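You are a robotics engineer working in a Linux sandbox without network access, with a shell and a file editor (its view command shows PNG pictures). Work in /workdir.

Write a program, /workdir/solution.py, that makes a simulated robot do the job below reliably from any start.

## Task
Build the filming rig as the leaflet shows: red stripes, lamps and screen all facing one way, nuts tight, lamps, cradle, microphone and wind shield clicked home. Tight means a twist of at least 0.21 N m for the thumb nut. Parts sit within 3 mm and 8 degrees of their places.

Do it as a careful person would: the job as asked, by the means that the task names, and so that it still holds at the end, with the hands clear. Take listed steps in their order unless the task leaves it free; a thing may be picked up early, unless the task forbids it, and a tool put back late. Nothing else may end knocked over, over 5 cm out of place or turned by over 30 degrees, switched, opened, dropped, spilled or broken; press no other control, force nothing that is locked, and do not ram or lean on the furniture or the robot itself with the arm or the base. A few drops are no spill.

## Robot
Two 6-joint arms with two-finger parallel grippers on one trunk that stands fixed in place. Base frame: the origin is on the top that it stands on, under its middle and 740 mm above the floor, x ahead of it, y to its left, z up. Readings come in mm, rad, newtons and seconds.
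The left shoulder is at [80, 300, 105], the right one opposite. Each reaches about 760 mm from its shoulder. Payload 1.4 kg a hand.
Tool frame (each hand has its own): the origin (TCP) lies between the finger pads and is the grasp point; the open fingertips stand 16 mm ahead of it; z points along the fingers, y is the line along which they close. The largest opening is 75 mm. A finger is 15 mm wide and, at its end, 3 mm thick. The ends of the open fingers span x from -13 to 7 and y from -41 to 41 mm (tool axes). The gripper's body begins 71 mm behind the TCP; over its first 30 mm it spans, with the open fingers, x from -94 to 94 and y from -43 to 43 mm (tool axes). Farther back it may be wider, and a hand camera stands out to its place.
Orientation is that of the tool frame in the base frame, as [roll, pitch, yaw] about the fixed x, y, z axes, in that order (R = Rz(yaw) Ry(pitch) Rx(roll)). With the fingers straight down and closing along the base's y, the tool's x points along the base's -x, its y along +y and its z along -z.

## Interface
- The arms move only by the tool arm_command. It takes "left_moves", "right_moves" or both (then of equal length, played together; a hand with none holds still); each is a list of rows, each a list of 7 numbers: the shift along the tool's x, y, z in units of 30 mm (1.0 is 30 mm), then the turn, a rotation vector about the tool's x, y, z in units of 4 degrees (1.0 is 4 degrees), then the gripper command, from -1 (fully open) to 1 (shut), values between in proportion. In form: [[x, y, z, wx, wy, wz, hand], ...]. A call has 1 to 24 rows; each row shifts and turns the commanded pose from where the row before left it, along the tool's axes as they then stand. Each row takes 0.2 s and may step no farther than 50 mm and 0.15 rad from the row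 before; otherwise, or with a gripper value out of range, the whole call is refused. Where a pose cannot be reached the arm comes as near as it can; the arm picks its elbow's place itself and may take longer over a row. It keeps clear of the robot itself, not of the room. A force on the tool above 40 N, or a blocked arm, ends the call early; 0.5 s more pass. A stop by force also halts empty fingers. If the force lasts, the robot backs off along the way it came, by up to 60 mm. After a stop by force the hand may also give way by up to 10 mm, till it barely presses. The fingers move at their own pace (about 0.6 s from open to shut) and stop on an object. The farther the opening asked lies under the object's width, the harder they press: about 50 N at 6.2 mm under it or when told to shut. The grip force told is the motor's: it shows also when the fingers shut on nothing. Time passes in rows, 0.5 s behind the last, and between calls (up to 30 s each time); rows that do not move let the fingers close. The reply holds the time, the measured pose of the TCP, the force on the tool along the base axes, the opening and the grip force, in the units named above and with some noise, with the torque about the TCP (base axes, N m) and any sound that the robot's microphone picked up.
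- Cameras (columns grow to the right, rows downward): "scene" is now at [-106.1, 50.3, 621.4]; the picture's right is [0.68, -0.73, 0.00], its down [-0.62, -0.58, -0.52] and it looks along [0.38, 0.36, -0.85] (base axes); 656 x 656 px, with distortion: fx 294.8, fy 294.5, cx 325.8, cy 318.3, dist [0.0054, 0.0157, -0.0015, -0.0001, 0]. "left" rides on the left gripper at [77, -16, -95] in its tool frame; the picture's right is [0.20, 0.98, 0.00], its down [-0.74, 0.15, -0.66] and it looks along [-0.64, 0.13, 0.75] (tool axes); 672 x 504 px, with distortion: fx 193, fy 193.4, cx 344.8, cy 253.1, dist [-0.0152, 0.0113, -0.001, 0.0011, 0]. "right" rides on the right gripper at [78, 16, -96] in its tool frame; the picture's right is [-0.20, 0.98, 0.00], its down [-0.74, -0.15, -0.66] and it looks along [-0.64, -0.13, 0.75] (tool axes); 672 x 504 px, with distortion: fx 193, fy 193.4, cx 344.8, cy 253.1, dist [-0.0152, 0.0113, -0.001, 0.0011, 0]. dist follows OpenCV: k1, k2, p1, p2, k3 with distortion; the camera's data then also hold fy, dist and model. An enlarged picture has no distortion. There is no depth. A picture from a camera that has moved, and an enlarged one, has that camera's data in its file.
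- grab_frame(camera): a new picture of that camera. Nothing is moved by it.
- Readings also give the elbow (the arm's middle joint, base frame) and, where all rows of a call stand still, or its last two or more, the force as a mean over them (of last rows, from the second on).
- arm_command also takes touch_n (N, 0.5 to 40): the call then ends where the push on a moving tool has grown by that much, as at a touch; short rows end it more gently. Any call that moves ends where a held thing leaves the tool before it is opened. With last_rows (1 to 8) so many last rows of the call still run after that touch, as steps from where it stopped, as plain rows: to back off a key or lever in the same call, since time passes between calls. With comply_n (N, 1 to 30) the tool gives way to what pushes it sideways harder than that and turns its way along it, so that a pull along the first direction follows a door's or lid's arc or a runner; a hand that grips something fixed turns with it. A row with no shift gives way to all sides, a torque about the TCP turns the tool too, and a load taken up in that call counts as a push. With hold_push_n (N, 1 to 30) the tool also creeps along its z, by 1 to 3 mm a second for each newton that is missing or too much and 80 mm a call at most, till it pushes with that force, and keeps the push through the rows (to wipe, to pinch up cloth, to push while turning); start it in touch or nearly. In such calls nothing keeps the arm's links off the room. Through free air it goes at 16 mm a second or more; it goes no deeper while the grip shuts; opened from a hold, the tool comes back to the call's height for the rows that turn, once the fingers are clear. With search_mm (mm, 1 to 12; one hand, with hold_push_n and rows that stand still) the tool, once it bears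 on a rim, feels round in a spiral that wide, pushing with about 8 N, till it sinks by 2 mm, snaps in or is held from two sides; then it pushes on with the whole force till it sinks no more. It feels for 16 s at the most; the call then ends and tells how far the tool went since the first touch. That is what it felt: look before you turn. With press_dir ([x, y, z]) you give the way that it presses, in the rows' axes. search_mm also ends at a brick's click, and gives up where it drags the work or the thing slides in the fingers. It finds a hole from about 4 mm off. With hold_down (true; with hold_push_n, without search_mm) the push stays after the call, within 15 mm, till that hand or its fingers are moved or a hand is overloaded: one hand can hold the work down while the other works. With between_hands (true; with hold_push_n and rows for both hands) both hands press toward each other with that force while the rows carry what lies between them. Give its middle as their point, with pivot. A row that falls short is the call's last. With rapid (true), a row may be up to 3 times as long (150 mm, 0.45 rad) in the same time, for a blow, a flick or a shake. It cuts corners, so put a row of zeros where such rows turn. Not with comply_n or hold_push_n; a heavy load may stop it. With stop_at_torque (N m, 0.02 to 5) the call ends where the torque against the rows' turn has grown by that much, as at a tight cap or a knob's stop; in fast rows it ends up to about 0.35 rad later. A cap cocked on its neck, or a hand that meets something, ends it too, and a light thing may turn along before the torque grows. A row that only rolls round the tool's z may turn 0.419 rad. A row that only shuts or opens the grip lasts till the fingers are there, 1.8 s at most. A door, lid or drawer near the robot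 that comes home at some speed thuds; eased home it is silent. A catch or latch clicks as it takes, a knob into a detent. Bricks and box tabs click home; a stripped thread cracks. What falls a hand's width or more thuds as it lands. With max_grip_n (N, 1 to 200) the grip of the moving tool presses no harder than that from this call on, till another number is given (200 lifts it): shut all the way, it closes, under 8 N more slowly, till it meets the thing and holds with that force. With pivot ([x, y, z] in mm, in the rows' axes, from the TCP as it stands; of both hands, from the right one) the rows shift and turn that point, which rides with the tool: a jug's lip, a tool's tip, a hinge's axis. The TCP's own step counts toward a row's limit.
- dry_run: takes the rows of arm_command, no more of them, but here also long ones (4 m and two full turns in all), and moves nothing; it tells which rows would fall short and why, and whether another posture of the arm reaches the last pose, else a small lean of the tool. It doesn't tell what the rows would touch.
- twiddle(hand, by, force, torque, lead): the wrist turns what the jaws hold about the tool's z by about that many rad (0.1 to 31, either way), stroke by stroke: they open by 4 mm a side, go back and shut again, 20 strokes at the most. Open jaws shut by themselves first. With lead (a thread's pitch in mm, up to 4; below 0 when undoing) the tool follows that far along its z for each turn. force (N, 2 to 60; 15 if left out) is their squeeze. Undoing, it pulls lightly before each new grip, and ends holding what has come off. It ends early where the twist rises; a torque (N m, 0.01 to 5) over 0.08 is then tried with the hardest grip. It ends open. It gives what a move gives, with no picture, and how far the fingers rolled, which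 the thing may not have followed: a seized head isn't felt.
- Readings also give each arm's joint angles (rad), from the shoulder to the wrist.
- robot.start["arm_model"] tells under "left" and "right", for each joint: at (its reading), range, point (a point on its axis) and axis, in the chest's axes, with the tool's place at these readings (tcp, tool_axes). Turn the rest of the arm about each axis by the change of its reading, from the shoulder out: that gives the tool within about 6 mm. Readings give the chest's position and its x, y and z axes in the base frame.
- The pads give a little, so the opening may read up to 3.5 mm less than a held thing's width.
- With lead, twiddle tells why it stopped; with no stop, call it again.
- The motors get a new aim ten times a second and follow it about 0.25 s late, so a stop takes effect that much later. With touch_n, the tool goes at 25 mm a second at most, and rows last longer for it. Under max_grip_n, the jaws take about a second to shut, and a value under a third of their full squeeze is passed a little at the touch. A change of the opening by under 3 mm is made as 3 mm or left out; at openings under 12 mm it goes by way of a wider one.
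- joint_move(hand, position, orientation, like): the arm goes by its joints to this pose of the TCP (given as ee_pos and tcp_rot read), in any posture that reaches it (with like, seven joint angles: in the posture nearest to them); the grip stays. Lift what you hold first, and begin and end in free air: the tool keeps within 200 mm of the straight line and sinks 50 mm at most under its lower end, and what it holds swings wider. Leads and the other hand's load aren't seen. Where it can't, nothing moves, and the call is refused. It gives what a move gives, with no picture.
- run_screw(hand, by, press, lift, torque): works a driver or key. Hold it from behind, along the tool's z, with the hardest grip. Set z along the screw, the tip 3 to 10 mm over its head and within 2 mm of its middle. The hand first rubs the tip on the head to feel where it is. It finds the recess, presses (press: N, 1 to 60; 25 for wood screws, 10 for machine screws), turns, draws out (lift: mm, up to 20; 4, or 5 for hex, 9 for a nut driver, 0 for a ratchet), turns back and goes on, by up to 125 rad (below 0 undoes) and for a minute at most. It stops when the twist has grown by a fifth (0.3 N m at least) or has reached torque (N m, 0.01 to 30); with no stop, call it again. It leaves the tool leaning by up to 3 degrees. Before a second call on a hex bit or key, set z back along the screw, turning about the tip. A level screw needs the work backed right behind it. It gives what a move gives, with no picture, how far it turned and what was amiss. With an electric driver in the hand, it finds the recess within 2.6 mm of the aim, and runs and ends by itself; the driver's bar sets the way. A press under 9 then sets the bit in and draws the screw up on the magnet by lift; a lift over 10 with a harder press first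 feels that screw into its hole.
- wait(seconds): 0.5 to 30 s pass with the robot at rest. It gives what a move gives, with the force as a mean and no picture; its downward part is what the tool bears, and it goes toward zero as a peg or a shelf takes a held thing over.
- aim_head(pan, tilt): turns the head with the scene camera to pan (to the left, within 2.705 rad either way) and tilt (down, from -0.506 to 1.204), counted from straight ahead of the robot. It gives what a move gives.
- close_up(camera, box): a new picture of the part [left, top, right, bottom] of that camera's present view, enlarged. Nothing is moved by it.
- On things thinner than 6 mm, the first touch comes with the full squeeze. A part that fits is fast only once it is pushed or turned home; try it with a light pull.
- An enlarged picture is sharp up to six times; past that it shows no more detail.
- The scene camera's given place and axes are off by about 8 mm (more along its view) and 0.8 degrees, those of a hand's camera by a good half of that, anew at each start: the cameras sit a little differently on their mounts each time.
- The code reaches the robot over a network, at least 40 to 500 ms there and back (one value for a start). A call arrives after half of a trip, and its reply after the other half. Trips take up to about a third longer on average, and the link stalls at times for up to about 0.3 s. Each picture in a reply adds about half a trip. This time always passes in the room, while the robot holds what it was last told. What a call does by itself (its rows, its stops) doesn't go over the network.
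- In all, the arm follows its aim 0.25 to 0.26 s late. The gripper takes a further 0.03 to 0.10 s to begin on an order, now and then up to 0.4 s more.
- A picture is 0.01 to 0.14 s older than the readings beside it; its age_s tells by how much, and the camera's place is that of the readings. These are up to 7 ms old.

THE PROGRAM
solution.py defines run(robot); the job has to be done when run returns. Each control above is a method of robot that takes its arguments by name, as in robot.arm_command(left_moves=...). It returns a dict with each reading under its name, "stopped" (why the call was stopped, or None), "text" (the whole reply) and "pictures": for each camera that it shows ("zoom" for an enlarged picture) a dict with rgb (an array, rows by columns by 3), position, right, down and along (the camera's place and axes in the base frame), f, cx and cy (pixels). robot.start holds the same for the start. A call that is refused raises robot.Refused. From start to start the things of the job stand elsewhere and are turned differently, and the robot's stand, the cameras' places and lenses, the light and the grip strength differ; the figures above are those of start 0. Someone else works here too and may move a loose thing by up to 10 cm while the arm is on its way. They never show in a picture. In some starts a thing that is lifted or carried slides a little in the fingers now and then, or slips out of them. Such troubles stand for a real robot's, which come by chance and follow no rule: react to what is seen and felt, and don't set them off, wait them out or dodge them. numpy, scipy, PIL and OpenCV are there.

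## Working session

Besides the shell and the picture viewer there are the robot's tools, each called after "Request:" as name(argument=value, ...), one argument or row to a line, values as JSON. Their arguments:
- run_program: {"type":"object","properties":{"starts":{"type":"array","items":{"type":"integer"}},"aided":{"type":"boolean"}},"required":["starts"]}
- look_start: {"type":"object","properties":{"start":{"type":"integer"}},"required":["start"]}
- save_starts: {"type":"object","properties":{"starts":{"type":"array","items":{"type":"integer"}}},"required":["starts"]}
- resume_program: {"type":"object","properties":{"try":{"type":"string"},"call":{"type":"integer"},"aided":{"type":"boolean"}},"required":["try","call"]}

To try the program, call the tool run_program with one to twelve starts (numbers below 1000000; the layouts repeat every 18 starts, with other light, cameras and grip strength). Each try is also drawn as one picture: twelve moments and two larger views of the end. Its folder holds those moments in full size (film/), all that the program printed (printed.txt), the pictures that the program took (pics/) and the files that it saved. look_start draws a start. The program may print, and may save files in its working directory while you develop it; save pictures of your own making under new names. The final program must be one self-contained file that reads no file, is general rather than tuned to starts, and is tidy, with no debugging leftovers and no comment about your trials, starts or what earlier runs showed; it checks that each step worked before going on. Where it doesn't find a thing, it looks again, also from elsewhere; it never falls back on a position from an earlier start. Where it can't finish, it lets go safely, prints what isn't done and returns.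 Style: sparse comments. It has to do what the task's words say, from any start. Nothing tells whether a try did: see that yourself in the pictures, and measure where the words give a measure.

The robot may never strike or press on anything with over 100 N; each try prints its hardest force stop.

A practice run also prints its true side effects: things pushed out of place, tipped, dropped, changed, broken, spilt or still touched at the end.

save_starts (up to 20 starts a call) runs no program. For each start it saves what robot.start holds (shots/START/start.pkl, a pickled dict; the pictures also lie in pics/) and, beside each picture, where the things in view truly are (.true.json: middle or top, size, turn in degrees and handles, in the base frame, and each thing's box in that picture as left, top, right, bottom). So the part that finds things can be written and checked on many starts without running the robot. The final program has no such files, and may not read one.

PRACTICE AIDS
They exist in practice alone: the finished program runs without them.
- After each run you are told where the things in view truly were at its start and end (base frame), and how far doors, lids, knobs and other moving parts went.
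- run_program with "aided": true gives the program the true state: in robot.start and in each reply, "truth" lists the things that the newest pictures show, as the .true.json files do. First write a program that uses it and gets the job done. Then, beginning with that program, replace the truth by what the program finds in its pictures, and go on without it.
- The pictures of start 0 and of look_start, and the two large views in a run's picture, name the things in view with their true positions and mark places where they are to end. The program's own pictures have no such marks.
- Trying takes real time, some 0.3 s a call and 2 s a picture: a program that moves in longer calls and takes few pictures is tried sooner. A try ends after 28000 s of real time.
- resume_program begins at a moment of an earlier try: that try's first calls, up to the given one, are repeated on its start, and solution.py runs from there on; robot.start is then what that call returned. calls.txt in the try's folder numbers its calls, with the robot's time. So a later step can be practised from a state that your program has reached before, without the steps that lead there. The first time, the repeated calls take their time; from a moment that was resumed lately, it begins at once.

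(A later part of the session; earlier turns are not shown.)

View /tmp/m1.png

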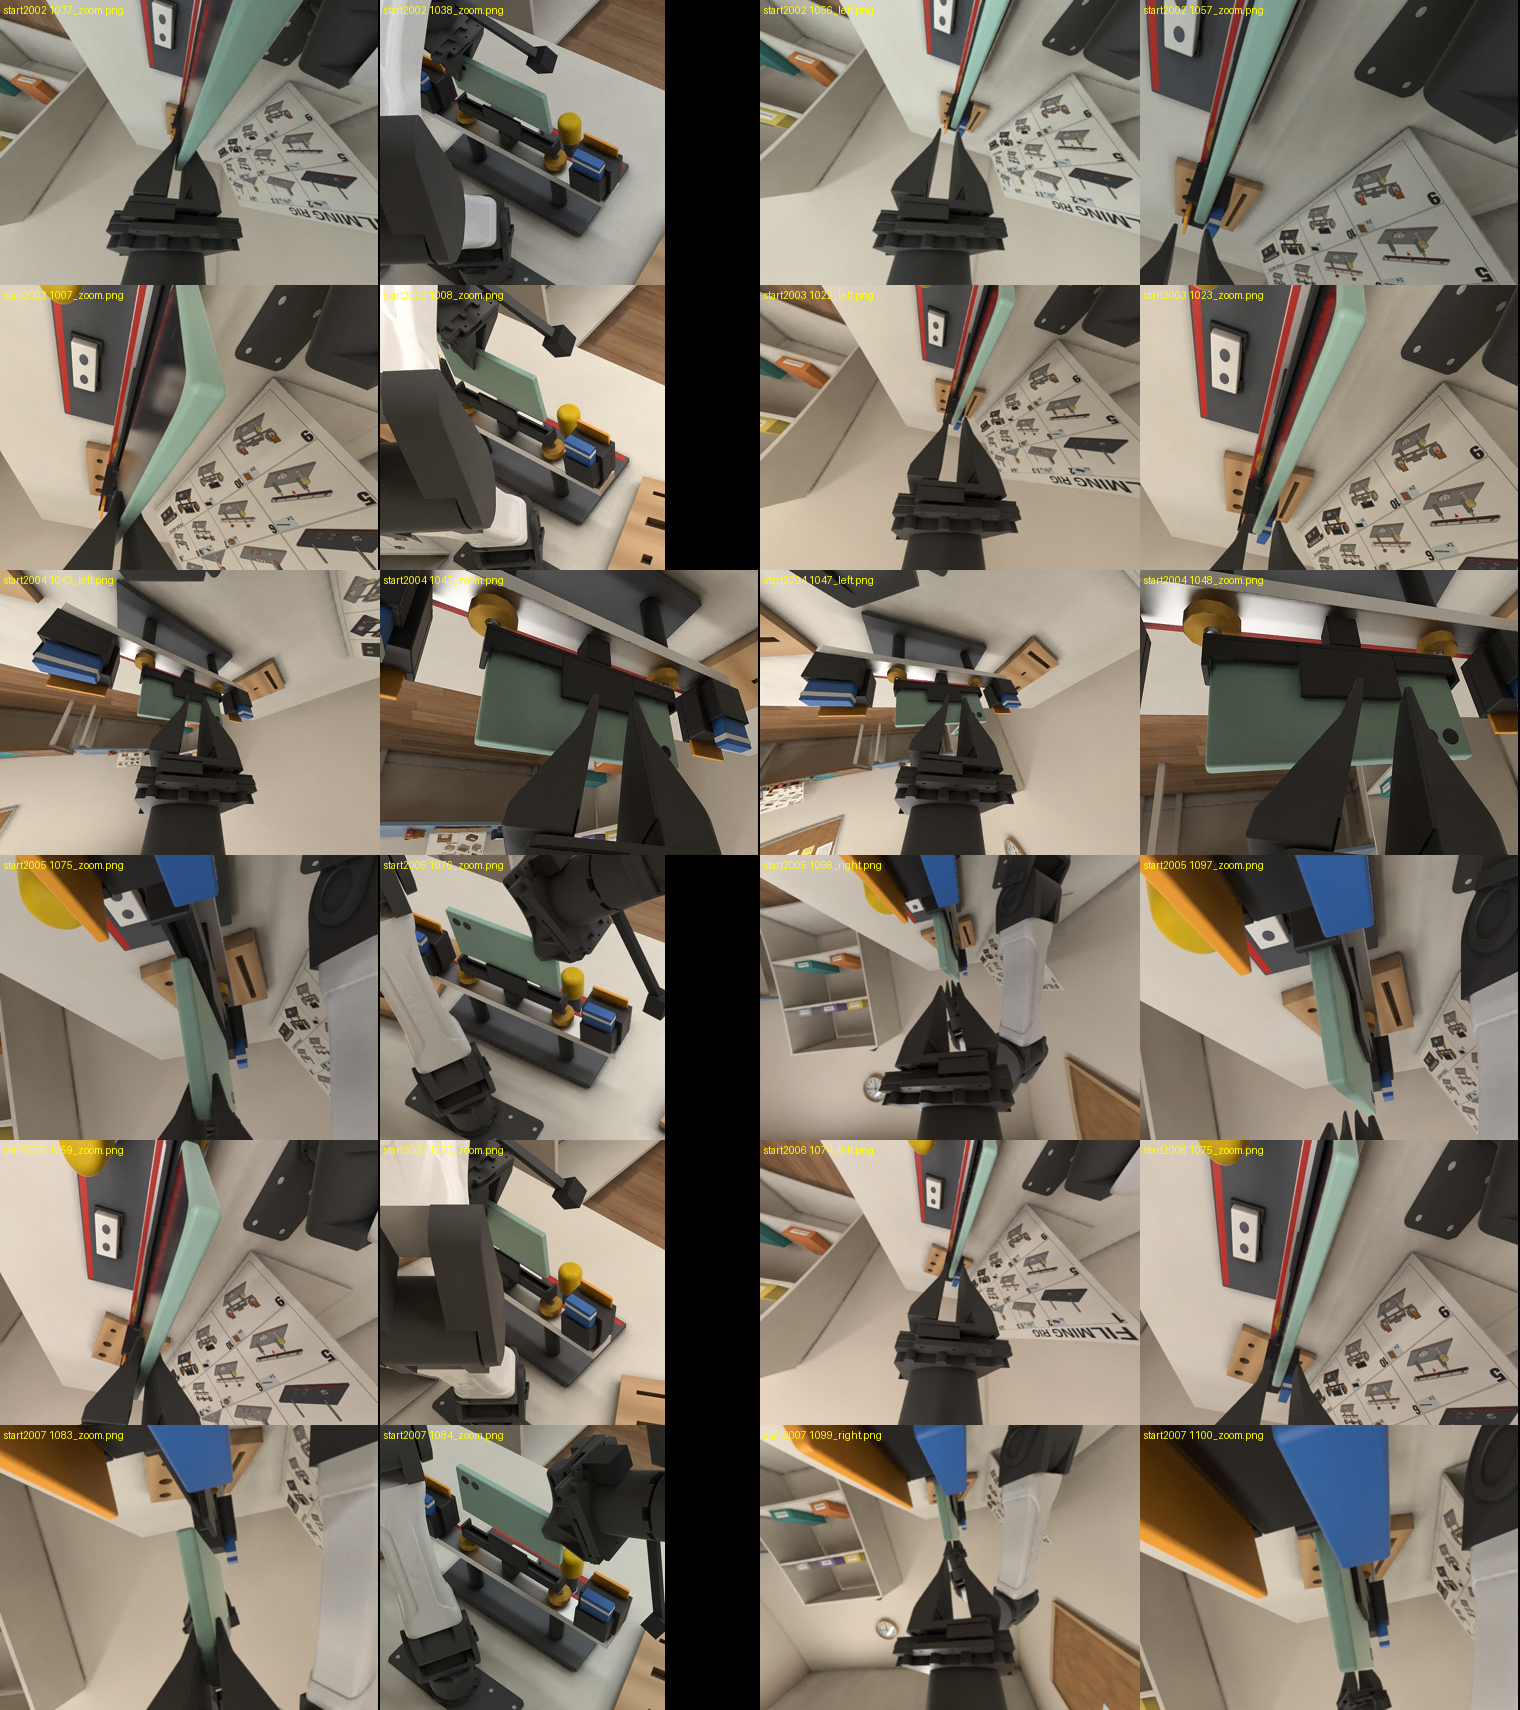

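Request:
run_program(
  starts=[2014,2015,2016,2017,2018,2019,2032,2033,2034,2035,2036,2037],
  aided=false,
)

```text
start 2014: the program ran to its end; ended at 1459 s after 1004 calls; force stops 0; side effects: none; picture: runs/037_start2014/film.png
truly, at the start (base frame, mm): rig base middle [240.0, 400.0, 61.0], turned 90.0 degrees; cross bar middle [414.0, 421.0, 7.0], turned 93.0 degrees; spacer tube middle [244.0, 656.0, 44.0], turned 96.0 degrees; battery pack middle [238.0, 49.0, 31.0], turned 105.0 degrees; warm filter middle [286.0, 62.0, 35.0], turned 105.0 degrees; spacer tube middle [238.0, 717.0, 44.0], turned 96.0 degrees; battery pack middle [213.0, 142.0, 31.0], turned 105.0 degrees; warm filter middle [261.0, 155.0, 35.0], turned 105.0 degrees; smartphone middle [130.0, 644.0, 40.0], turned 96.0 degrees; shutter remote middle [379.0, 67.0, 9.0], turned 79.0 degrees; thumb nut middle [350.0, 598.0, 8.0], turned 58.0 degrees; video lamp middle [176.0, 33.0, 44.0], turned 105.0 degrees; thumb nut middle [432.0, 624.0, 8.0], turned 114.0 degrees; video lamp middle [151.0, 125.0, 44.0], turned 105.0 degrees; phone cradle middle [185.0, 650.0, 45.0], turned 96.0 degrees; stick microphone middle [250.0, 594.0, 49.0], turned 96.0 degrees
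truly, at the end (base frame, mm): rig base middle [240.0, 400.0, 61.0], turned 90.0 degrees; cross bar middle [200.0, 401.0, 99.0], turned 90.0 degrees; spacer tube middle [200.0, 325.0, 52.0], turned 75.0 degrees; battery pack middle [183.0, 536.0, 155.0], turned 90.0 degrees; warm filter middle [212.0, 536.0, 151.0], turned 90.0 degrees; spacer tube middle [200.0, 475.0, 52.0], turned 75.0 degrees; battery pack middle [184.0, 266.0, 155.0], turned 90.0 degrees; warm filter middle [213.0, 266.0, 151.0], turned 90.0 degrees; smartphone middle [200.0, 400.0, 170.0], turned 91.0 degrees; shutter remote middle [271.0, 444.0, 21.0], turned 90.0 degrees; thumb nut middle [200.0, 325.0, 113.0], turned 11.0 degrees; video lamp middle [197.0, 266.0, 130.0], turned 90.0 degrees; thumb nut middle [200.0, 475.0, 113.0], turned 129.0 degrees; video lamp middle [196.0, 536.0, 130.0], turned 90.0 degrees; phone cradle middle [200.0, 401.0, 131.0], turned 90.0 degrees; wind shield middle [270.0, 350.0, 91.0], turned 150.0 degrees

start 2015: the program ran to its end; ended at 1593 s after 1044 calls; force stops 0; side effects: none; picture: runs/037_start2015/film.png
truly, at the start (base frame, mm): rig base middle [240.0, 300.0, 61.0], turned 90.0 degrees; cross bar middle [390.0, 327.0, 7.0], turned 77.0 degrees; spacer tube middle [237.0, 628.0, 44.0], turned 80.0 degrees; battery pack middle [228.0, -65.0, 31.0], turned 104.0 degrees; warm filter middle [276.0, -53.0, 35.0], turned 104.0 degrees; spacer tube middle [247.0, 689.0, 44.0], turned 80.0 degrees; battery pack middle [205.0, 28.0, 31.0], turned 104.0 degrees; warm filter middle [253.0, 40.0, 35.0], turned 104.0 degrees; smartphone middle [124.0, 647.0, 40.0], turned 80.0 degrees; shutter remote middle [367.0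, -29.0, 9.0], turned 90.0 degrees; thumb nut middle [232.0, 485.0, 8.0], turned 111.0 degrees; video lamp middle [166.0, -80.0, 44.0], turned 104.0 degrees; thumb nut middle [333.0, 573.0, 8.0], turned 64.0 degrees; video lamp middle [143.0, 13.0, 44.0], turned 104.0 degrees; phone cradle middle [178.0, 638.0, 45.0], turned 80.0 degrees; stick microphone middle [227.0, 567.0, 49.0], turned 80.0 degrees
truly, at the end (base frame, mm): rig base middle [240.0, 300.0, 61.0], turned 90.0 degrees; cross bar middle [199.0, 299.0, 99.0], turned 90.0 degrees; spacer tube middle [200.0, 224.0, 52.0], turned 30.0 degrees; battery pack middle [183.0, 435.0, 155.0], turned 90.0 degrees; warm filter middle [212.0, 435.0, 151.0], turned 90.0 degrees; spacer tube middle [201.0, 375.0, 52.0], turned 75.0 degrees; battery pack middle [183.0, 165.0, 155.0], turned 91.0 degrees; warm filter middle [212.0, 164.0, 151.0], turned 90.0 degrees; smartphone middle [200.0, 300.0, 170.0], turned 90.0 degrees; shutter remote middle [270.0, 344.0, 21.0], turned 90.0 degrees; thumb nut middle [200.0, 375.0, 113.0], turned 71.0 degrees; video lamp middle [195.0, 164.0, 130.0], turned 90.0 degrees; thumb nut middle [200.0, 225.0, 113.0], turned -47.0 degrees; video lamp middle [196.0, 434.0, 130.0], turned 90.0 degrees; phone cradle middle [199.0, 299.0, 131.0], turned 90.0 degrees; stick microphone middle [270.0, 250.0, 55.0], turned -15.0 degrees

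start 2016: the program ran to its end; ended at 1789 s after 995 calls; force stops 0; side effects: none; picture: runs/037_start2016/film.png
truly, at the start (base frame, mm): rig base middle [240.0, 400.0, 61.0], turned 90.0 degrees; cross bar middle [395.0, 383.0, 7.0], turned 87.0 degrees; spacer tube middle [272.0, 727.0, 44.0], turned 98.0 degrees; battery pack middle [195.0, 55.0, 31.0], turned 82.0 degrees; warm filter middle [245.0, 48.0, 35.0], turned 82.0 degrees; spacer tube middle [263.0, 788.0, 44.0], turned 98.0 degrees; battery pack middle [209.0, 150.0, 31.0], turned 82.0 degrees; warm filter middle [258.0, 143.0, 35.0], turned 82.0 degrees; smartphone middle [158.0, 710.0, 40.0], turned 98.0 degrees; shutter remote middle [393.0, 79.0, 9.0], turned 61.0 degrees; thumb nut middle [447.0, 617.0, 8.0], turned 83.0 degrees; video lamp middle [132.0, 64.0, 44.0], turned 82.0 degrees; thumb nut middle [398.0, 697.0, 8.0], turned 105.0 degrees; video lamp middle [146.0, 159.0, 44.0], turned 82.0 degrees; phone cradle middle [213.0, 718.0, 45.0], turned 98.0 degrees; stick microphone middle [281.0, 665.0, 49.0], turned 98.0 degrees
truly, at the end (base frame, mm): rig base middle [240.0, 400.0, 61.0], turned 90.0 degrees; cross bar middle [200.0, 400.0, 99.0], turned 90.0 degrees; spacer tube middle [200.0, 324.0, 52.0], turned 75.0 degrees; battery pack middle [195.0, 55.0, 31.0], turned 82.0 degrees; warm filter middle [245.0, 48.0, 35.0], turned 82.0 degrees; spacer tube middle [200.0, 475.0, 52.0], turned 75.0 degrees; battery pack middle [209.0, 150.0, 31.0], turned 82.0 degrees; warm filter middle [258.0, 143.0, 35.0], turned 82.0 degrees; smartphone middle [158.0, 710.0, 40.0], turned 98.0 degrees; shutter remote middle [270.0, 446.0, 21.0], turned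 90.0 degrees; thumb nut middle [200.0, 325.0, 113.0], turned 41.0 degrees; video lamp middle [253.0, 243.0, 29.0], turned 88.0 degrees; thumb nut middle [200.0, 475.0, 113.0], turned 41.0 degrees; video lamp middle [197.0, 535.0, 130.0], turned 90.0 degrees; phone cradle middle [200.0, 400.0, 131.0], turned 90.0 degrees; stick microphone middle [270.0, 350.0, 55.0], turned 60.0 degrees
Trouble with the lamp: something is in the hand's way.
Trouble with the lamp: it is not in its place.
Trouble with the lamp: it is not between the fingers.
Trouble with the lamp: something is in the hand's way.
Trouble with the lamp: there is no way to hold it.
Trouble with the lamp: there is no way to hold it.
Trouble with the lamp: there is no way to hold it.
Trouble with the lamp: there is no way to hold it.
Trouble with the lamp: there is no way to hold it.
Trouble with the lamp: there is no way to hold it.
Stopped: the lamp cannot be set in. Not in place: lamp, battery, battery, filter, filter, phone.

start 2017: the program ran to its end; ended at 1724 s after 981 calls; force stops 0; side effects: none; picture: runs/037_start2017/film.png
truly, at the start (base frame, mm): rig base middle [240.0, 400.0, 61.0], turned 90.0 degrees; cross bar middle [393.0, 385.0, 7.0], turned 97.0 degrees; spacer tube middle [262.0, 719.0, 44.0], turned 65.0 degrees; battery pack middle [193.0, 36.0, 31.0], turned 83.0 degrees; warm filter middle [242.0, 30.0, 35.0], turned 83.0 degrees; spacer tube middle [288.0, 775.0, 44.0], turned 65.0 degrees; battery pack middle [205.0, 132.0, 31.0], turned 83.0 degrees; warm filter middle [255.0, 125.0, 35.0], turned 83.0 degrees; smartphone middle [158.0, 767.0, 40.0], turned 65.0 degrees; shutter remote middle [426.0, 133.0, 9.0], turned 88.0 degrees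; thumb nut middle [304.0, 571.0, 8.0], turned 108.0 degrees; video lamp middle [129.0, 44.0, 44.0], turned 83.0 degrees; thumb nut middle [422.0, 617.0, 8.0], turned 104.0 degrees; video lamp middle [142.0, 140.0, 44.0], turned 83.0 degrees; phone cradle middle [208.0, 744.0, 45.0], turned 65.0 degrees; stick microphone middle [236.0, 662.0, 49.0], turned 65.0 degrees
truly, at the end (base frame, mm): rig base middle [240.0, 400.0, 61.0], turned 90.0 degrees; cross bar middle [200.0, 400.0, 99.0], turned 90.0 degrees; spacer tube middle [200.0, 324.0, 52.0], turned 60.0 degrees; battery pack middle [183.0, 535.0, 155.0], turned 90.0 degrees; warm filter middle [212.0, 535.0, 151.0], turned 90.0 degrees; spacer tube middle [200.0, 476.0, 52.0], turned 60.0 degrees; battery pack middle [184.0, 264.0, 155.0], turned 90.0 degrees; warm filter middle [213.0, 265.0, 151.0], turned 91.0 degrees; smartphone middle [200.0, 399.0, 170.0], turned 90.0 degrees; shutter remote middle [270.0, 444.0, 21.0], turned 90.0 degrees; thumb nut middle [200.0, 325.0, 113.0], turned 43.0 degrees; video lamp middle [197.0, 265.0, 130.0], turned 91.0 degrees; thumb nut middle [200.0, 475.0, 113.0], turned 74.0 degrees; video lamp middle [196.0, 535.0, 130.0], turned 90.0 degrees; phone cradle middle [200.0, 400.0, 131.0], turned 90.0 degrees; wind shield middle [270.0, 350.0, 91.0], turned 178.0 degrees

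start 2018: the program ran to its end; ended at 2405 s after 1348 calls; force stops 0; side effects: none; picture: runs/037_start2018/film.png
truly, at the start (base frame, mm): rig base middle [240.0, 300.0, 61.0], turned 90.0 degrees; cross bar middle [406.0, 304.0, 7.0], turned 95.0 degrees; spacer tube middle [263.0, 601.0, 44.0], turned 98.0 degrees; battery pack middle [195.0, -82.0, 31.0], turned 93.0 degrees; warm filter middle [245.0, -79.0, 35.0], turned 93.0 degrees; spacer tube middle [255.0, 662.0, 44.0], turned 98.0 degrees; battery pack middle [190.0, 14.0, 31.0], turned 93.0 degrees; warm filter middle [240.0, 17.0, 35.0], turned 93.0 degrees; smartphone middle [149.0, 585.0, 40.0], turned 98.0 degrees; shutter remote middle [408.0, 3.0, 9.0], turned 126.0 degrees; thumb nut middle [412.0, 511.0, 8.0], turned 68.0 degrees; video lamp middle [132.0, -85.0, 44.0], turned 93.0 degrees; thumb nut middle [393.0, 589.0, 8.0], turned 110.0 degrees; video lamp middle [126.0, 11.0, 44.0], turned 93.0 degrees; phone cradle middle [204.0, 593.0, 45.0], turned 98.0 degrees; stick microphone middle [272.0, 539.0, 49.0], turned 98.0 degrees
truly, at the end (base frame, mm): rig base middle [240.0, 300.0, 61.0], turned 90.0 degrees; cross bar middle [200.0, 300.0, 99.0], turned 90.0 degrees; spacer tube middle [200.0, 225.0, 52.0], turned 45.0 degrees; battery pack middle [183.0, 435.0, 155.0], turned 90.0 degrees; warm filter middle [212.0, 435.0, 151.0], turned 90.0 degrees; spacer tube middle [200.0, 374.0, 52.0], turned 105.0 degrees; battery pack middle [184.0, 165.0, 155.0], turned 90.0 degrees; warm filter middle [213.0, 166.0, 151.0], turned 90.0 degrees; smartphone middle [200.0, 299.0, 170.0], turned 90.0 degrees; shutter remote middle [270.0, 344.0, 21.0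], turned 90.0 degrees; thumb nut middle [200.0, 225.0, 113.0], turned -20.0 degrees; video lamp middle [196.0, 165.0, 130.0], turned 90.0 degrees; thumb nut middle [200.0, 375.0, 113.0], turned 70.0 degrees; video lamp middle [196.0, 435.0, 130.0], turned 90.0 degrees; phone cradle middle [200.0, 300.0, 131.0], turned 90.0 degrees; stick microphone middle [270.0, 250.0, 55.0], turned 60.0 degrees
Trouble with the lamp: it has slipped out.
Trouble with the battery: it does not go in.
Trouble with the battery: it does not go in.

start 2019: the program ran to its end; ended at 1890 s after 1003 calls; force stops 0; side effects: none; picture: runs/037_start2019/film.png
truly, at the start (base frame, mm): rig base middle [240.0, 400.0, 61.0], turned 90.0 degrees; cross bar middle [406.0, 391.0, 7.0], turned 74.0 degrees; spacer tube middle [248.0, 705.0, 44.0], turned 76.0 degrees; battery pack middle [203.0, 108.0, 31.0], turned 92.0 degrees; warm filter middle [253.0, 110.0, 35.0], turned 92.0 degrees; spacer tube middle [264.0, 765.0, 44.0], turned 76.0 degrees; battery pack middle [200.0, 204.0, 31.0], turned 92.0 degrees; warm filter middle [250.0, 206.0, 35.0], turned 92.0 degrees; smartphone middle [137.0, 734.0, 40.0], turned 76.0 degrees; shutter remote middle [345.0, 73.0, 9.0], turned 92.0 degrees; thumb nut middle [384.0, 620.0, 8.0], turned 124.0 degrees; video lamp middle [139.0, 107.0, 44.0], turned 92.0 degrees; thumb nut middle [341.0, 686.0, 8.0], turned 119.0 degrees; video lamp middle [136.0, 203.0, 44.0], turned 92.0 degrees; phone cradle middle [190.0, 720.0, 45.0], turned 76.0 degrees; stick microphone middle [233.0, 645.0, 49.0], turned 76.0 degrees
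truly, at the end (base frame, mm): rig base middle [240.0, 400.0, 61.0], turned 90.0 degrees; cross bar middle [200.0, 400.0, 99.0], turned 90.0 degrees; spacer tube middle [200.0, 324.0, 52.0], turned 60.0 degrees; battery pack middle [183.0, 535.0, 155.0], turned 90.0 degrees; warm filter middle [211.0, 535.0, 151.0], turned 90.0 degrees; spacer tube middle [201.0, 475.0, 52.0], turned 60.0 degrees; battery pack middle [183.0, 265.0, 155.0], turned 91.0 degrees; warm filter middle [212.0, 265.0, 151.0], turned 91.0 degrees; smartphone middle [200.0, 400.0, 170.0], turned 90.0 degrees; shutter remote middle [270.0, 444.0, 21.0], turned 90.0 degrees; thumb nut middle [200.0, 325.0, 113.0], turned 74.0 degrees; video lamp middle [196.0, 265.0, 130.0], turned 91.0 degrees; thumb nut middle [200.0, 475.0, 113.0], turned 72.0 degrees; video lamp middle [195.0, 535.0, 130.0], turned 90.0 degrees; phone cradle middle [200.0, 400.0, 131.0], turned 90.0 degrees; wind shield middle [270.0, 350.0, 91.0], turned 151.0 degrees

start 2032: the program ran to its end; ended at 1617 s after 1030 calls; force stops 0; side effects: none; picture: runs/037_start2032/film.png
truly, at the start (base frame, mm): rig base middle [240.0, 400.0, 61.0], turned 90.0 degrees; cross bar middle [414.0, 421.0, 7.0], turned 93.0 degrees; spacer tube middle [244.0, 656.0, 44.0], turned 96.0 degrees; battery pack middle [238.0, 49.0, 31.0], turned 105.0 degrees; warm filter middle [286.0, 62.0, 35.0], turned 105.0 degrees; spacer tube middle [238.0, 717.0, 44.0], turned 96.0 degrees; battery pack middle [213.0, 142.0, 31.0], turned 105.0 degrees; warm filter middle [261.0, 155.0, 35.0], turned 105.0 degrees; smartphone middle [130.0, 644.0, 40.0], turned 96.0 degrees; shutter remote middle [379.0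, 67.0, 9.0], turned 79.0 degrees; thumb nut middle [350.0, 598.0, 8.0], turned 58.0 degrees; video lamp middle [176.0, 33.0, 44.0], turned 105.0 degrees; thumb nut middle [432.0, 624.0, 8.0], turned 114.0 degrees; video lamp middle [151.0, 125.0, 44.0], turned 105.0 degrees; phone cradle middle [185.0, 650.0, 45.0], turned 96.0 degrees; stick microphone middle [250.0, 594.0, 49.0], turned 96.0 degrees
truly, at the end (base frame, mm): rig base middle [240.0, 400.0, 61.0], turned 90.0 degrees; cross bar middle [200.0, 399.0, 99.0], turned 90.0 degrees; spacer tube middle [200.0, 324.0, 52.0], turned 75.0 degrees; battery pack middle [183.0, 534.0, 155.0], turned 90.0 degrees; warm filter middle [212.0, 535.0, 151.0], turned 90.0 degrees; spacer tube middle [200.0, 475.0, 52.0], turned 75.0 degrees; battery pack middle [184.0, 264.0, 155.0], turned 90.0 degrees; warm filter middle [212.0, 264.0, 151.0], turned 90.0 degrees; smartphone middle [200.0, 399.0, 170.0], turned 90.0 degrees; shutter remote middle [270.0, 446.0, 21.0], turned 90.0 degrees; thumb nut middle [200.0, 325.0, 113.0], turned 17.0 degrees; video lamp middle [196.0, 264.0, 130.0], turned 90.0 degrees; thumb nut middle [200.0, 475.0, 113.0], turned 68.0 degrees; video lamp middle [196.0, 534.0, 130.0], turned 90.0 degrees; phone cradle middle [200.0, 399.0, 131.0], turned 90.0 degrees; wind shield middle [270.0, 350.0, 91.0], turned 150.0 degrees
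Trouble with the nut: it has slipped out.

start 2033: the program ran to its end; ended at 1676 s after 1051 calls; force stops 0; side effects: none; picture: runs/037_start2033/film.png
truly, at the start (base frame, mm): rig base middle [240.0, 300.0, 61.0], turned 90.0 degrees; cross bar middle [390.0, 327.0, 7.0], turned 77.0 degrees; spacer tube middle [237.0, 628.0, 44.0], turned 80.0 degrees; battery pack middle [228.0, -65.0, 31.0], turned 104.0 degrees; warm filter middle [276.0, -53.0, 35.0], turned 104.0 degrees; spacer tube middle [247.0, 689.0, 44.0], turned 80.0 degrees; battery pack middle [205.0, 28.0, 31.0], turned 104.0 degrees; warm filter middle [253.0, 40.0, 35.0], turned 104.0 degrees; smartphone middle [124.0, 647.0, 40.0], turned 80.0 degrees; shutter remote middle [367.0, -29.0, 9.0], turned 90.0 degrees; thumb nut middle [232.0, 485.0, 8.0], turned 111.0 degrees; video lamp middle [166.0, -80.0, 44.0], turned 104.0 degrees; thumb nut middle [333.0, 573.0, 8.0], turned 64.0 degrees; video lamp middle [143.0, 13.0, 44.0], turned 104.0 degrees; phone cradle middle [178.0, 638.0, 45.0], turned 80.0 degrees; stick microphone middle [227.0, 567.0, 49.0], turned 80.0 degrees
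truly, at the end (base frame, mm): rig base middle [240.0, 300.0, 61.0], turned 90.0 degrees; cross bar middle [200.0, 300.0, 99.0], turned 90.0 degrees; spacer tube middle [200.0, 224.0, 52.0], turned 30.0 degrees; battery pack middle [183.0, 435.0, 155.0], turned 90.0 degrees; warm filter middle [212.0, 435.0, 151.0], turned 90.0 degrees; spacer tube middle [200.0, 375.0, 52.0], turned 75.0 degrees; battery pack middle [183.0, 165.0, 155.0], turned 89.0 degrees; warm filter middle [213.0, 165.0, 151.0], turned 89.0 degrees; smartphone middle [200.0, 299.0, 170.0], turned 90.0 degrees; shutter remote middle [270.0, 344.0, 21.0], turned 90.0 degrees; thumb nut middle [200.0, 375.0, 113.0], turned 68.0 degrees; video lamp middle [196.0, 165.0, 130.0], turned 90.0 degrees; thumb nut middle [200.0, 225.0, 113.0], turned -47.0 degrees; video lamp middle [196.0, 435.0, 130.0], turned 90.0 degrees; phone cradle middle [200.0, 300.0, 131.0], turned 90.0 degrees; stick microphone middle [270.0, 250.0, 55.0], turned -15.0 degrees

start 2034: the program ran to its end; ended at 1553 s after 1000 calls; force stops 0; side effects: none; picture: runs/037_start2034/film.png
truly, at the start (base frame, mm): rig base middle [240.0, 400.0, 61.0], turned 90.0 degrees; cross bar middle [395.0, 383.0, 7.0], turned 87.0 degrees; spacer tube middle [272.0, 727.0, 44.0], turned 98.0 degrees; battery pack middle [195.0, 55.0, 31.0], turned 82.0 degrees; warm filter middle [245.0, 48.0, 35.0], turned 82.0 degrees; spacer tube middle [263.0, 788.0, 44.0], turned 98.0 degrees; battery pack middle [209.0, 150.0, 31.0], turned 82.0 degrees; warm filter middle [258.0, 143.0, 35.0], turned 82.0 degrees; smartphone middle [158.0, 710.0, 40.0], turned 98.0 degrees; shutter remote middle [393.0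, 79.0, 9.0], turned 61.0 degrees; thumb nut middle [447.0, 617.0, 8.0], turned 83.0 degrees; video lamp middle [132.0, 64.0, 44.0], turned 82.0 degrees; thumb nut middle [398.0, 697.0, 8.0], turned 105.0 degrees; video lamp middle [146.0, 159.0, 44.0], turned 82.0 degrees; phone cradle middle [213.0, 718.0, 45.0], turned 98.0 degrees; stick microphone middle [281.0, 665.0, 49.0], turned 98.0 degrees
truly, at the end (base frame, mm): rig base middle [240.0, 400.0, 61.0], turned 90.0 degrees; cross bar middle [200.0, 399.0, 99.0], turned 90.0 degrees; spacer tube middle [200.0, 325.0, 52.0], turned 75.0 degrees; battery pack middle [183.0, 534.0, 155.0], turned 90.0 degrees; warm filter middle [212.0, 534.0, 151.0], turned 90.0 degrees; battery pack middle [184.0, 264.0, 155.0], turned 91.0 degrees; warm filter middle [213.0, 264.0, 151.0], turned 91.0 degrees; smartphone middle [200.0, 399.0, 170.0], turned 90.0 degrees; shutter remote middle [270.0, 444.0, 21.0], turned 90.0 degrees; thumb nut middle [200.0, 475.0, 113.0], turned 43.0 degrees; video lamp middle [197.0, 264.0, 130.0], turned 91.0 degrees; thumb nut middle [200.0, 325.0, 113.0], turned 41.0 degrees; video lamp middle [196.0, 534.0, 130.0], turned 90.0 degrees; phone cradle middle [200.0, 399.0, 131.0], turned 90.0 degrees; wind shield middle [270.0, 350.0, 91.0], turned 150.0 degrees; lamp holder middle [192.0, 104.0, 10.0], turned 82.0 degrees

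start 2035: the program ran to its end; ended at 1552 s after 975 calls; force stops 0; side effects: none; picture: runs/037_start2035/film.png
truly, at the start (base frame, mm): rig base middle [240.0, 400.0, 61.0], turned 90.0 degrees; cross bar middle [393.0, 385.0, 7.0], turned 97.0 degrees; spacer tube middle [262.0, 719.0, 44.0], turned 65.0 degrees; battery pack middle [193.0, 36.0, 31.0], turned 83.0 degrees; warm filter middle [242.0, 30.0, 35.0], turned 83.0 degrees; spacer tube middle [288.0, 775.0, 44.0], turned 65.0 degrees; battery pack middle [205.0, 132.0, 31.0], turned 83.0 degrees; warm filter middle [255.0, 125.0, 35.0], turned 83.0 degrees; smartphone middle [158.0, 767.0, 40.0], turned 65.0 degrees; shutter remote middle [426.0, 133.0, 9.0], turned 88.0 degrees; thumb nut middle [304.0, 571.0, 8.0], turned 108.0 degrees; video lamp middle [129.0, 44.0, 44.0], turned 83.0 degrees; thumb nut middle [422.0, 617.0, 8.0], turned 104.0 degrees; video lamp middle [142.0, 140.0, 44.0], turned 83.0 degrees; phone cradle middle [208.0, 744.0, 45.0], turned 65.0 degrees; stick microphone middle [236.0, 662.0, 49.0], turned 65.0 degrees
truly, at the end (base frame, mm): rig base middle [240.0, 400.0, 61.0], turned 90.0 degrees; cross bar middle [200.0, 400.0, 99.0], turned 90.0 degrees; spacer tube middle [200.0, 325.0, 52.0], turned 60.0 degrees; battery pack middle [184.0, 535.0, 155.0], turned 90.0 degrees; warm filter middle [213.0, 535.0, 151.0], turned 90.0 degrees; spacer tube middle [200.0, 476.0, 52.0], turned 60.0 degrees; battery pack middle [184.0, 265.0, 155.0], turned 90.0 degrees; warm filter middle [213.0, 265.0, 151.0], turned 90.0 degrees; smartphone middle [201.0, 399.0, 170.0], turned 90.0 degrees; shutter remote middle [270.0, 444.0, 21.0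], turned 90.0 degrees; thumb nut middle [200.0, 325.0, 113.0], turned 43.0 degrees; video lamp middle [196.0, 265.0, 130.0], turned 90.0 degrees; thumb nut middle [200.0, 475.0, 113.0], turned 70.0 degrees; video lamp middle [197.0, 535.0, 130.0], turned 90.0 degrees; phone cradle middle [200.0, 400.0, 131.0], turned 90.0 degrees; wind shield middle [270.0, 350.0, 91.0], turned 149.0 degrees

start 2036: the program ran to its end; ended at 2465 s after 1594 calls; force stops 1, the hardest at 40 N; side effects: none; picture: runs/037_start2036/film.png
truly, at the start (base frame, mm): rig base middle [240.0, 300.0, 61.0], turned 90.0 degrees; cross bar middle [406.0, 304.0, 7.0], turned 95.0 degrees; spacer tube middle [263.0, 601.0, 44.0], turned 98.0 degrees; battery pack middle [195.0, -82.0, 31.0], turned 93.0 degrees; warm filter middle [245.0, -79.0, 35.0], turned 93.0 degrees; spacer tube middle [255.0, 662.0, 44.0], turned 98.0 degrees; battery pack middle [190.0, 14.0, 31.0], turned 93.0 degrees; warm filter middle [240.0, 17.0, 35.0], turned 93.0 degrees; smartphone middle [149.0, 585.0, 40.0], turned 98.0 degrees; shutter remote middle [408.0, 3.0, 9.0], turned 126.0 degrees; thumb nut middle [412.0, 511.0, 8.0], turned 68.0 degrees; video lamp middle [132.0, -85.0, 44.0], turned 93.0 degrees; thumb nut middle [393.0, 589.0, 8.0], turned 110.0 degrees; video lamp middle [126.0, 11.0, 44.0], turned 93.0 degrees; phone cradle middle [204.0, 593.0, 45.0], turned 98.0 degrees; stick microphone middle [272.0, 539.0, 49.0], turned 98.0 degrees
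truly, at the end (base frame, mm): rig base middle [240.0, 300.0, 61.0], turned 90.0 degrees; cross bar middle [200.0, 301.0, 99.0], turned 90.0 degrees; spacer tube middle [201.0, 225.0, 52.0], turned 45.0 degrees; battery pack middle [184.0, 435.0, 155.0], turned 90.0 degrees; warm filter middle [213.0, 435.0, 151.0], turned 90.0 degrees; spacer tube middle [200.0, 375.0, 52.0], turned 105.0 degrees; battery pack middle [183.0, 166.0, 155.0], turned 90.0 degrees; warm filter middle [212.0, 165.0, 151.0], turned 90.0 degrees; smartphone middle [199.0, 300.0, 170.0], turned 90.0 degrees; shutter remote middle [271.0, 346.0, 21.0], turned 90.0 degrees; thumb nut middle [200.0, 375.0, 113.0], turned 43.0 degrees; video lamp middle [196.0, 166.0, 130.0], turned 90.0 degrees; thumb nut middle [200.0, 225.0, 113.0], turned 12.0 degrees; video lamp middle [197.0, 436.0, 130.0], turned 90.0 degrees; phone cradle middle [200.0, 301.0, 131.0], turned 90.0 degrees; stick microphone middle [270.0, 250.0, 55.0], turned 60.0 degrees
Trouble with the battery: it does not go in.
Trouble with the battery: it does not go in.
Trouble with the battery: it does not go in.
Trouble with the battery: it does not go in.
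Trouble with the battery: it does not go in.
Trouble with the battery: stopped in row 2 (left hand): the force on the tool passed its limit at 40 N (the readings are from after the stop); the commanded pose is now the measured one.

start 2037: the program ran to its end; ended at 1648 s after 1094 calls; force stops 0; side effects: none; picture: runs/037_start2037/film.png
truly, at the start (base frame, mm): rig base middle [240.0, 400.0, 61.0], turned 90.0 degrees; cross bar middle [406.0, 391.0, 7.0], turned 74.0 degrees; spacer tube middle [248.0, 705.0, 44.0], turned 76.0 degrees; battery pack middle [203.0, 108.0, 31.0], turned 92.0 degrees; warm filter middle [253.0, 110.0, 35.0], turned 92.0 degrees; spacer tube middle [264.0, 765.0, 44.0], turned 76.0 degrees; battery pack middle [200.0, 204.0, 31.0], turned 92.0 degrees; warm filter middle [250.0, 206.0, 35.0], turned 92.0 degrees; smartphone middle [137.0, 734.0, 40.0], turned 76.0 degrees; shutter remote middle [345.0, 73.0, 9.0], turned 92.0 degrees; thumb nut middle [384.0, 620.0, 8.0], turned 124.0 degrees; video lamp middle [139.0, 107.0, 44.0], turned 92.0 degrees; thumb nut middle [341.0, 686.0, 8.0], turned 119.0 degrees; video lamp middle [136.0, 203.0, 44.0], turned 92.0 degrees; phone cradle middle [190.0, 720.0, 45.0], turned 76.0 degrees; stick microphone middle [233.0, 645.0, 49.0], turned 76.0 degrees
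truly, at the end (base frame, mm): rig base middle [240.0, 400.0, 61.0], turned 90.0 degrees; cross bar middle [200.0, 400.0, 99.0], turned 90.0 degrees; spacer tube middle [199.0, 325.0, 52.0], turned 61.0 degrees; battery pack middle [184.0, 535.0, 155.0], turned 90.0 degrees; warm filter middle [213.0, 535.0, 151.0], turned 90.0 degrees; spacer tube middle [201.0, 475.0, 52.0], turned 61.0 degrees; battery pack middle [183.0, 265.0, 155.0], turned 91.0 degrees; warm filter middle [212.0, 265.0, 151.0], turned 91.0 degrees; smartphone middle [200.0, 399.0, 170.0], turned 90.0 degrees; thumb nut middle [200.0, 325.0, 113.0], turned 71.0 degrees; video lamp middle [196.0, 265.0, 130.0], turned 91.0 degrees; thumb nut middle [200.0, 475.0, 113.0], turned 58.0 degrees; video lamp middle [196.0, 535.0, 130.0], turned 90.0 degrees; phone cradle middle [200.0, 400.0, 131.0], turned 90.0 degrees; wind shield middle [270.0, 350.0, 91.0], turned 121.0 degrees; lamp holder middle [191.0, 156.0, 10.0], turned 92.0 degrees
Trouble with the cradle: it does not go in.
Trouble with the phone: it is not in its place.
```

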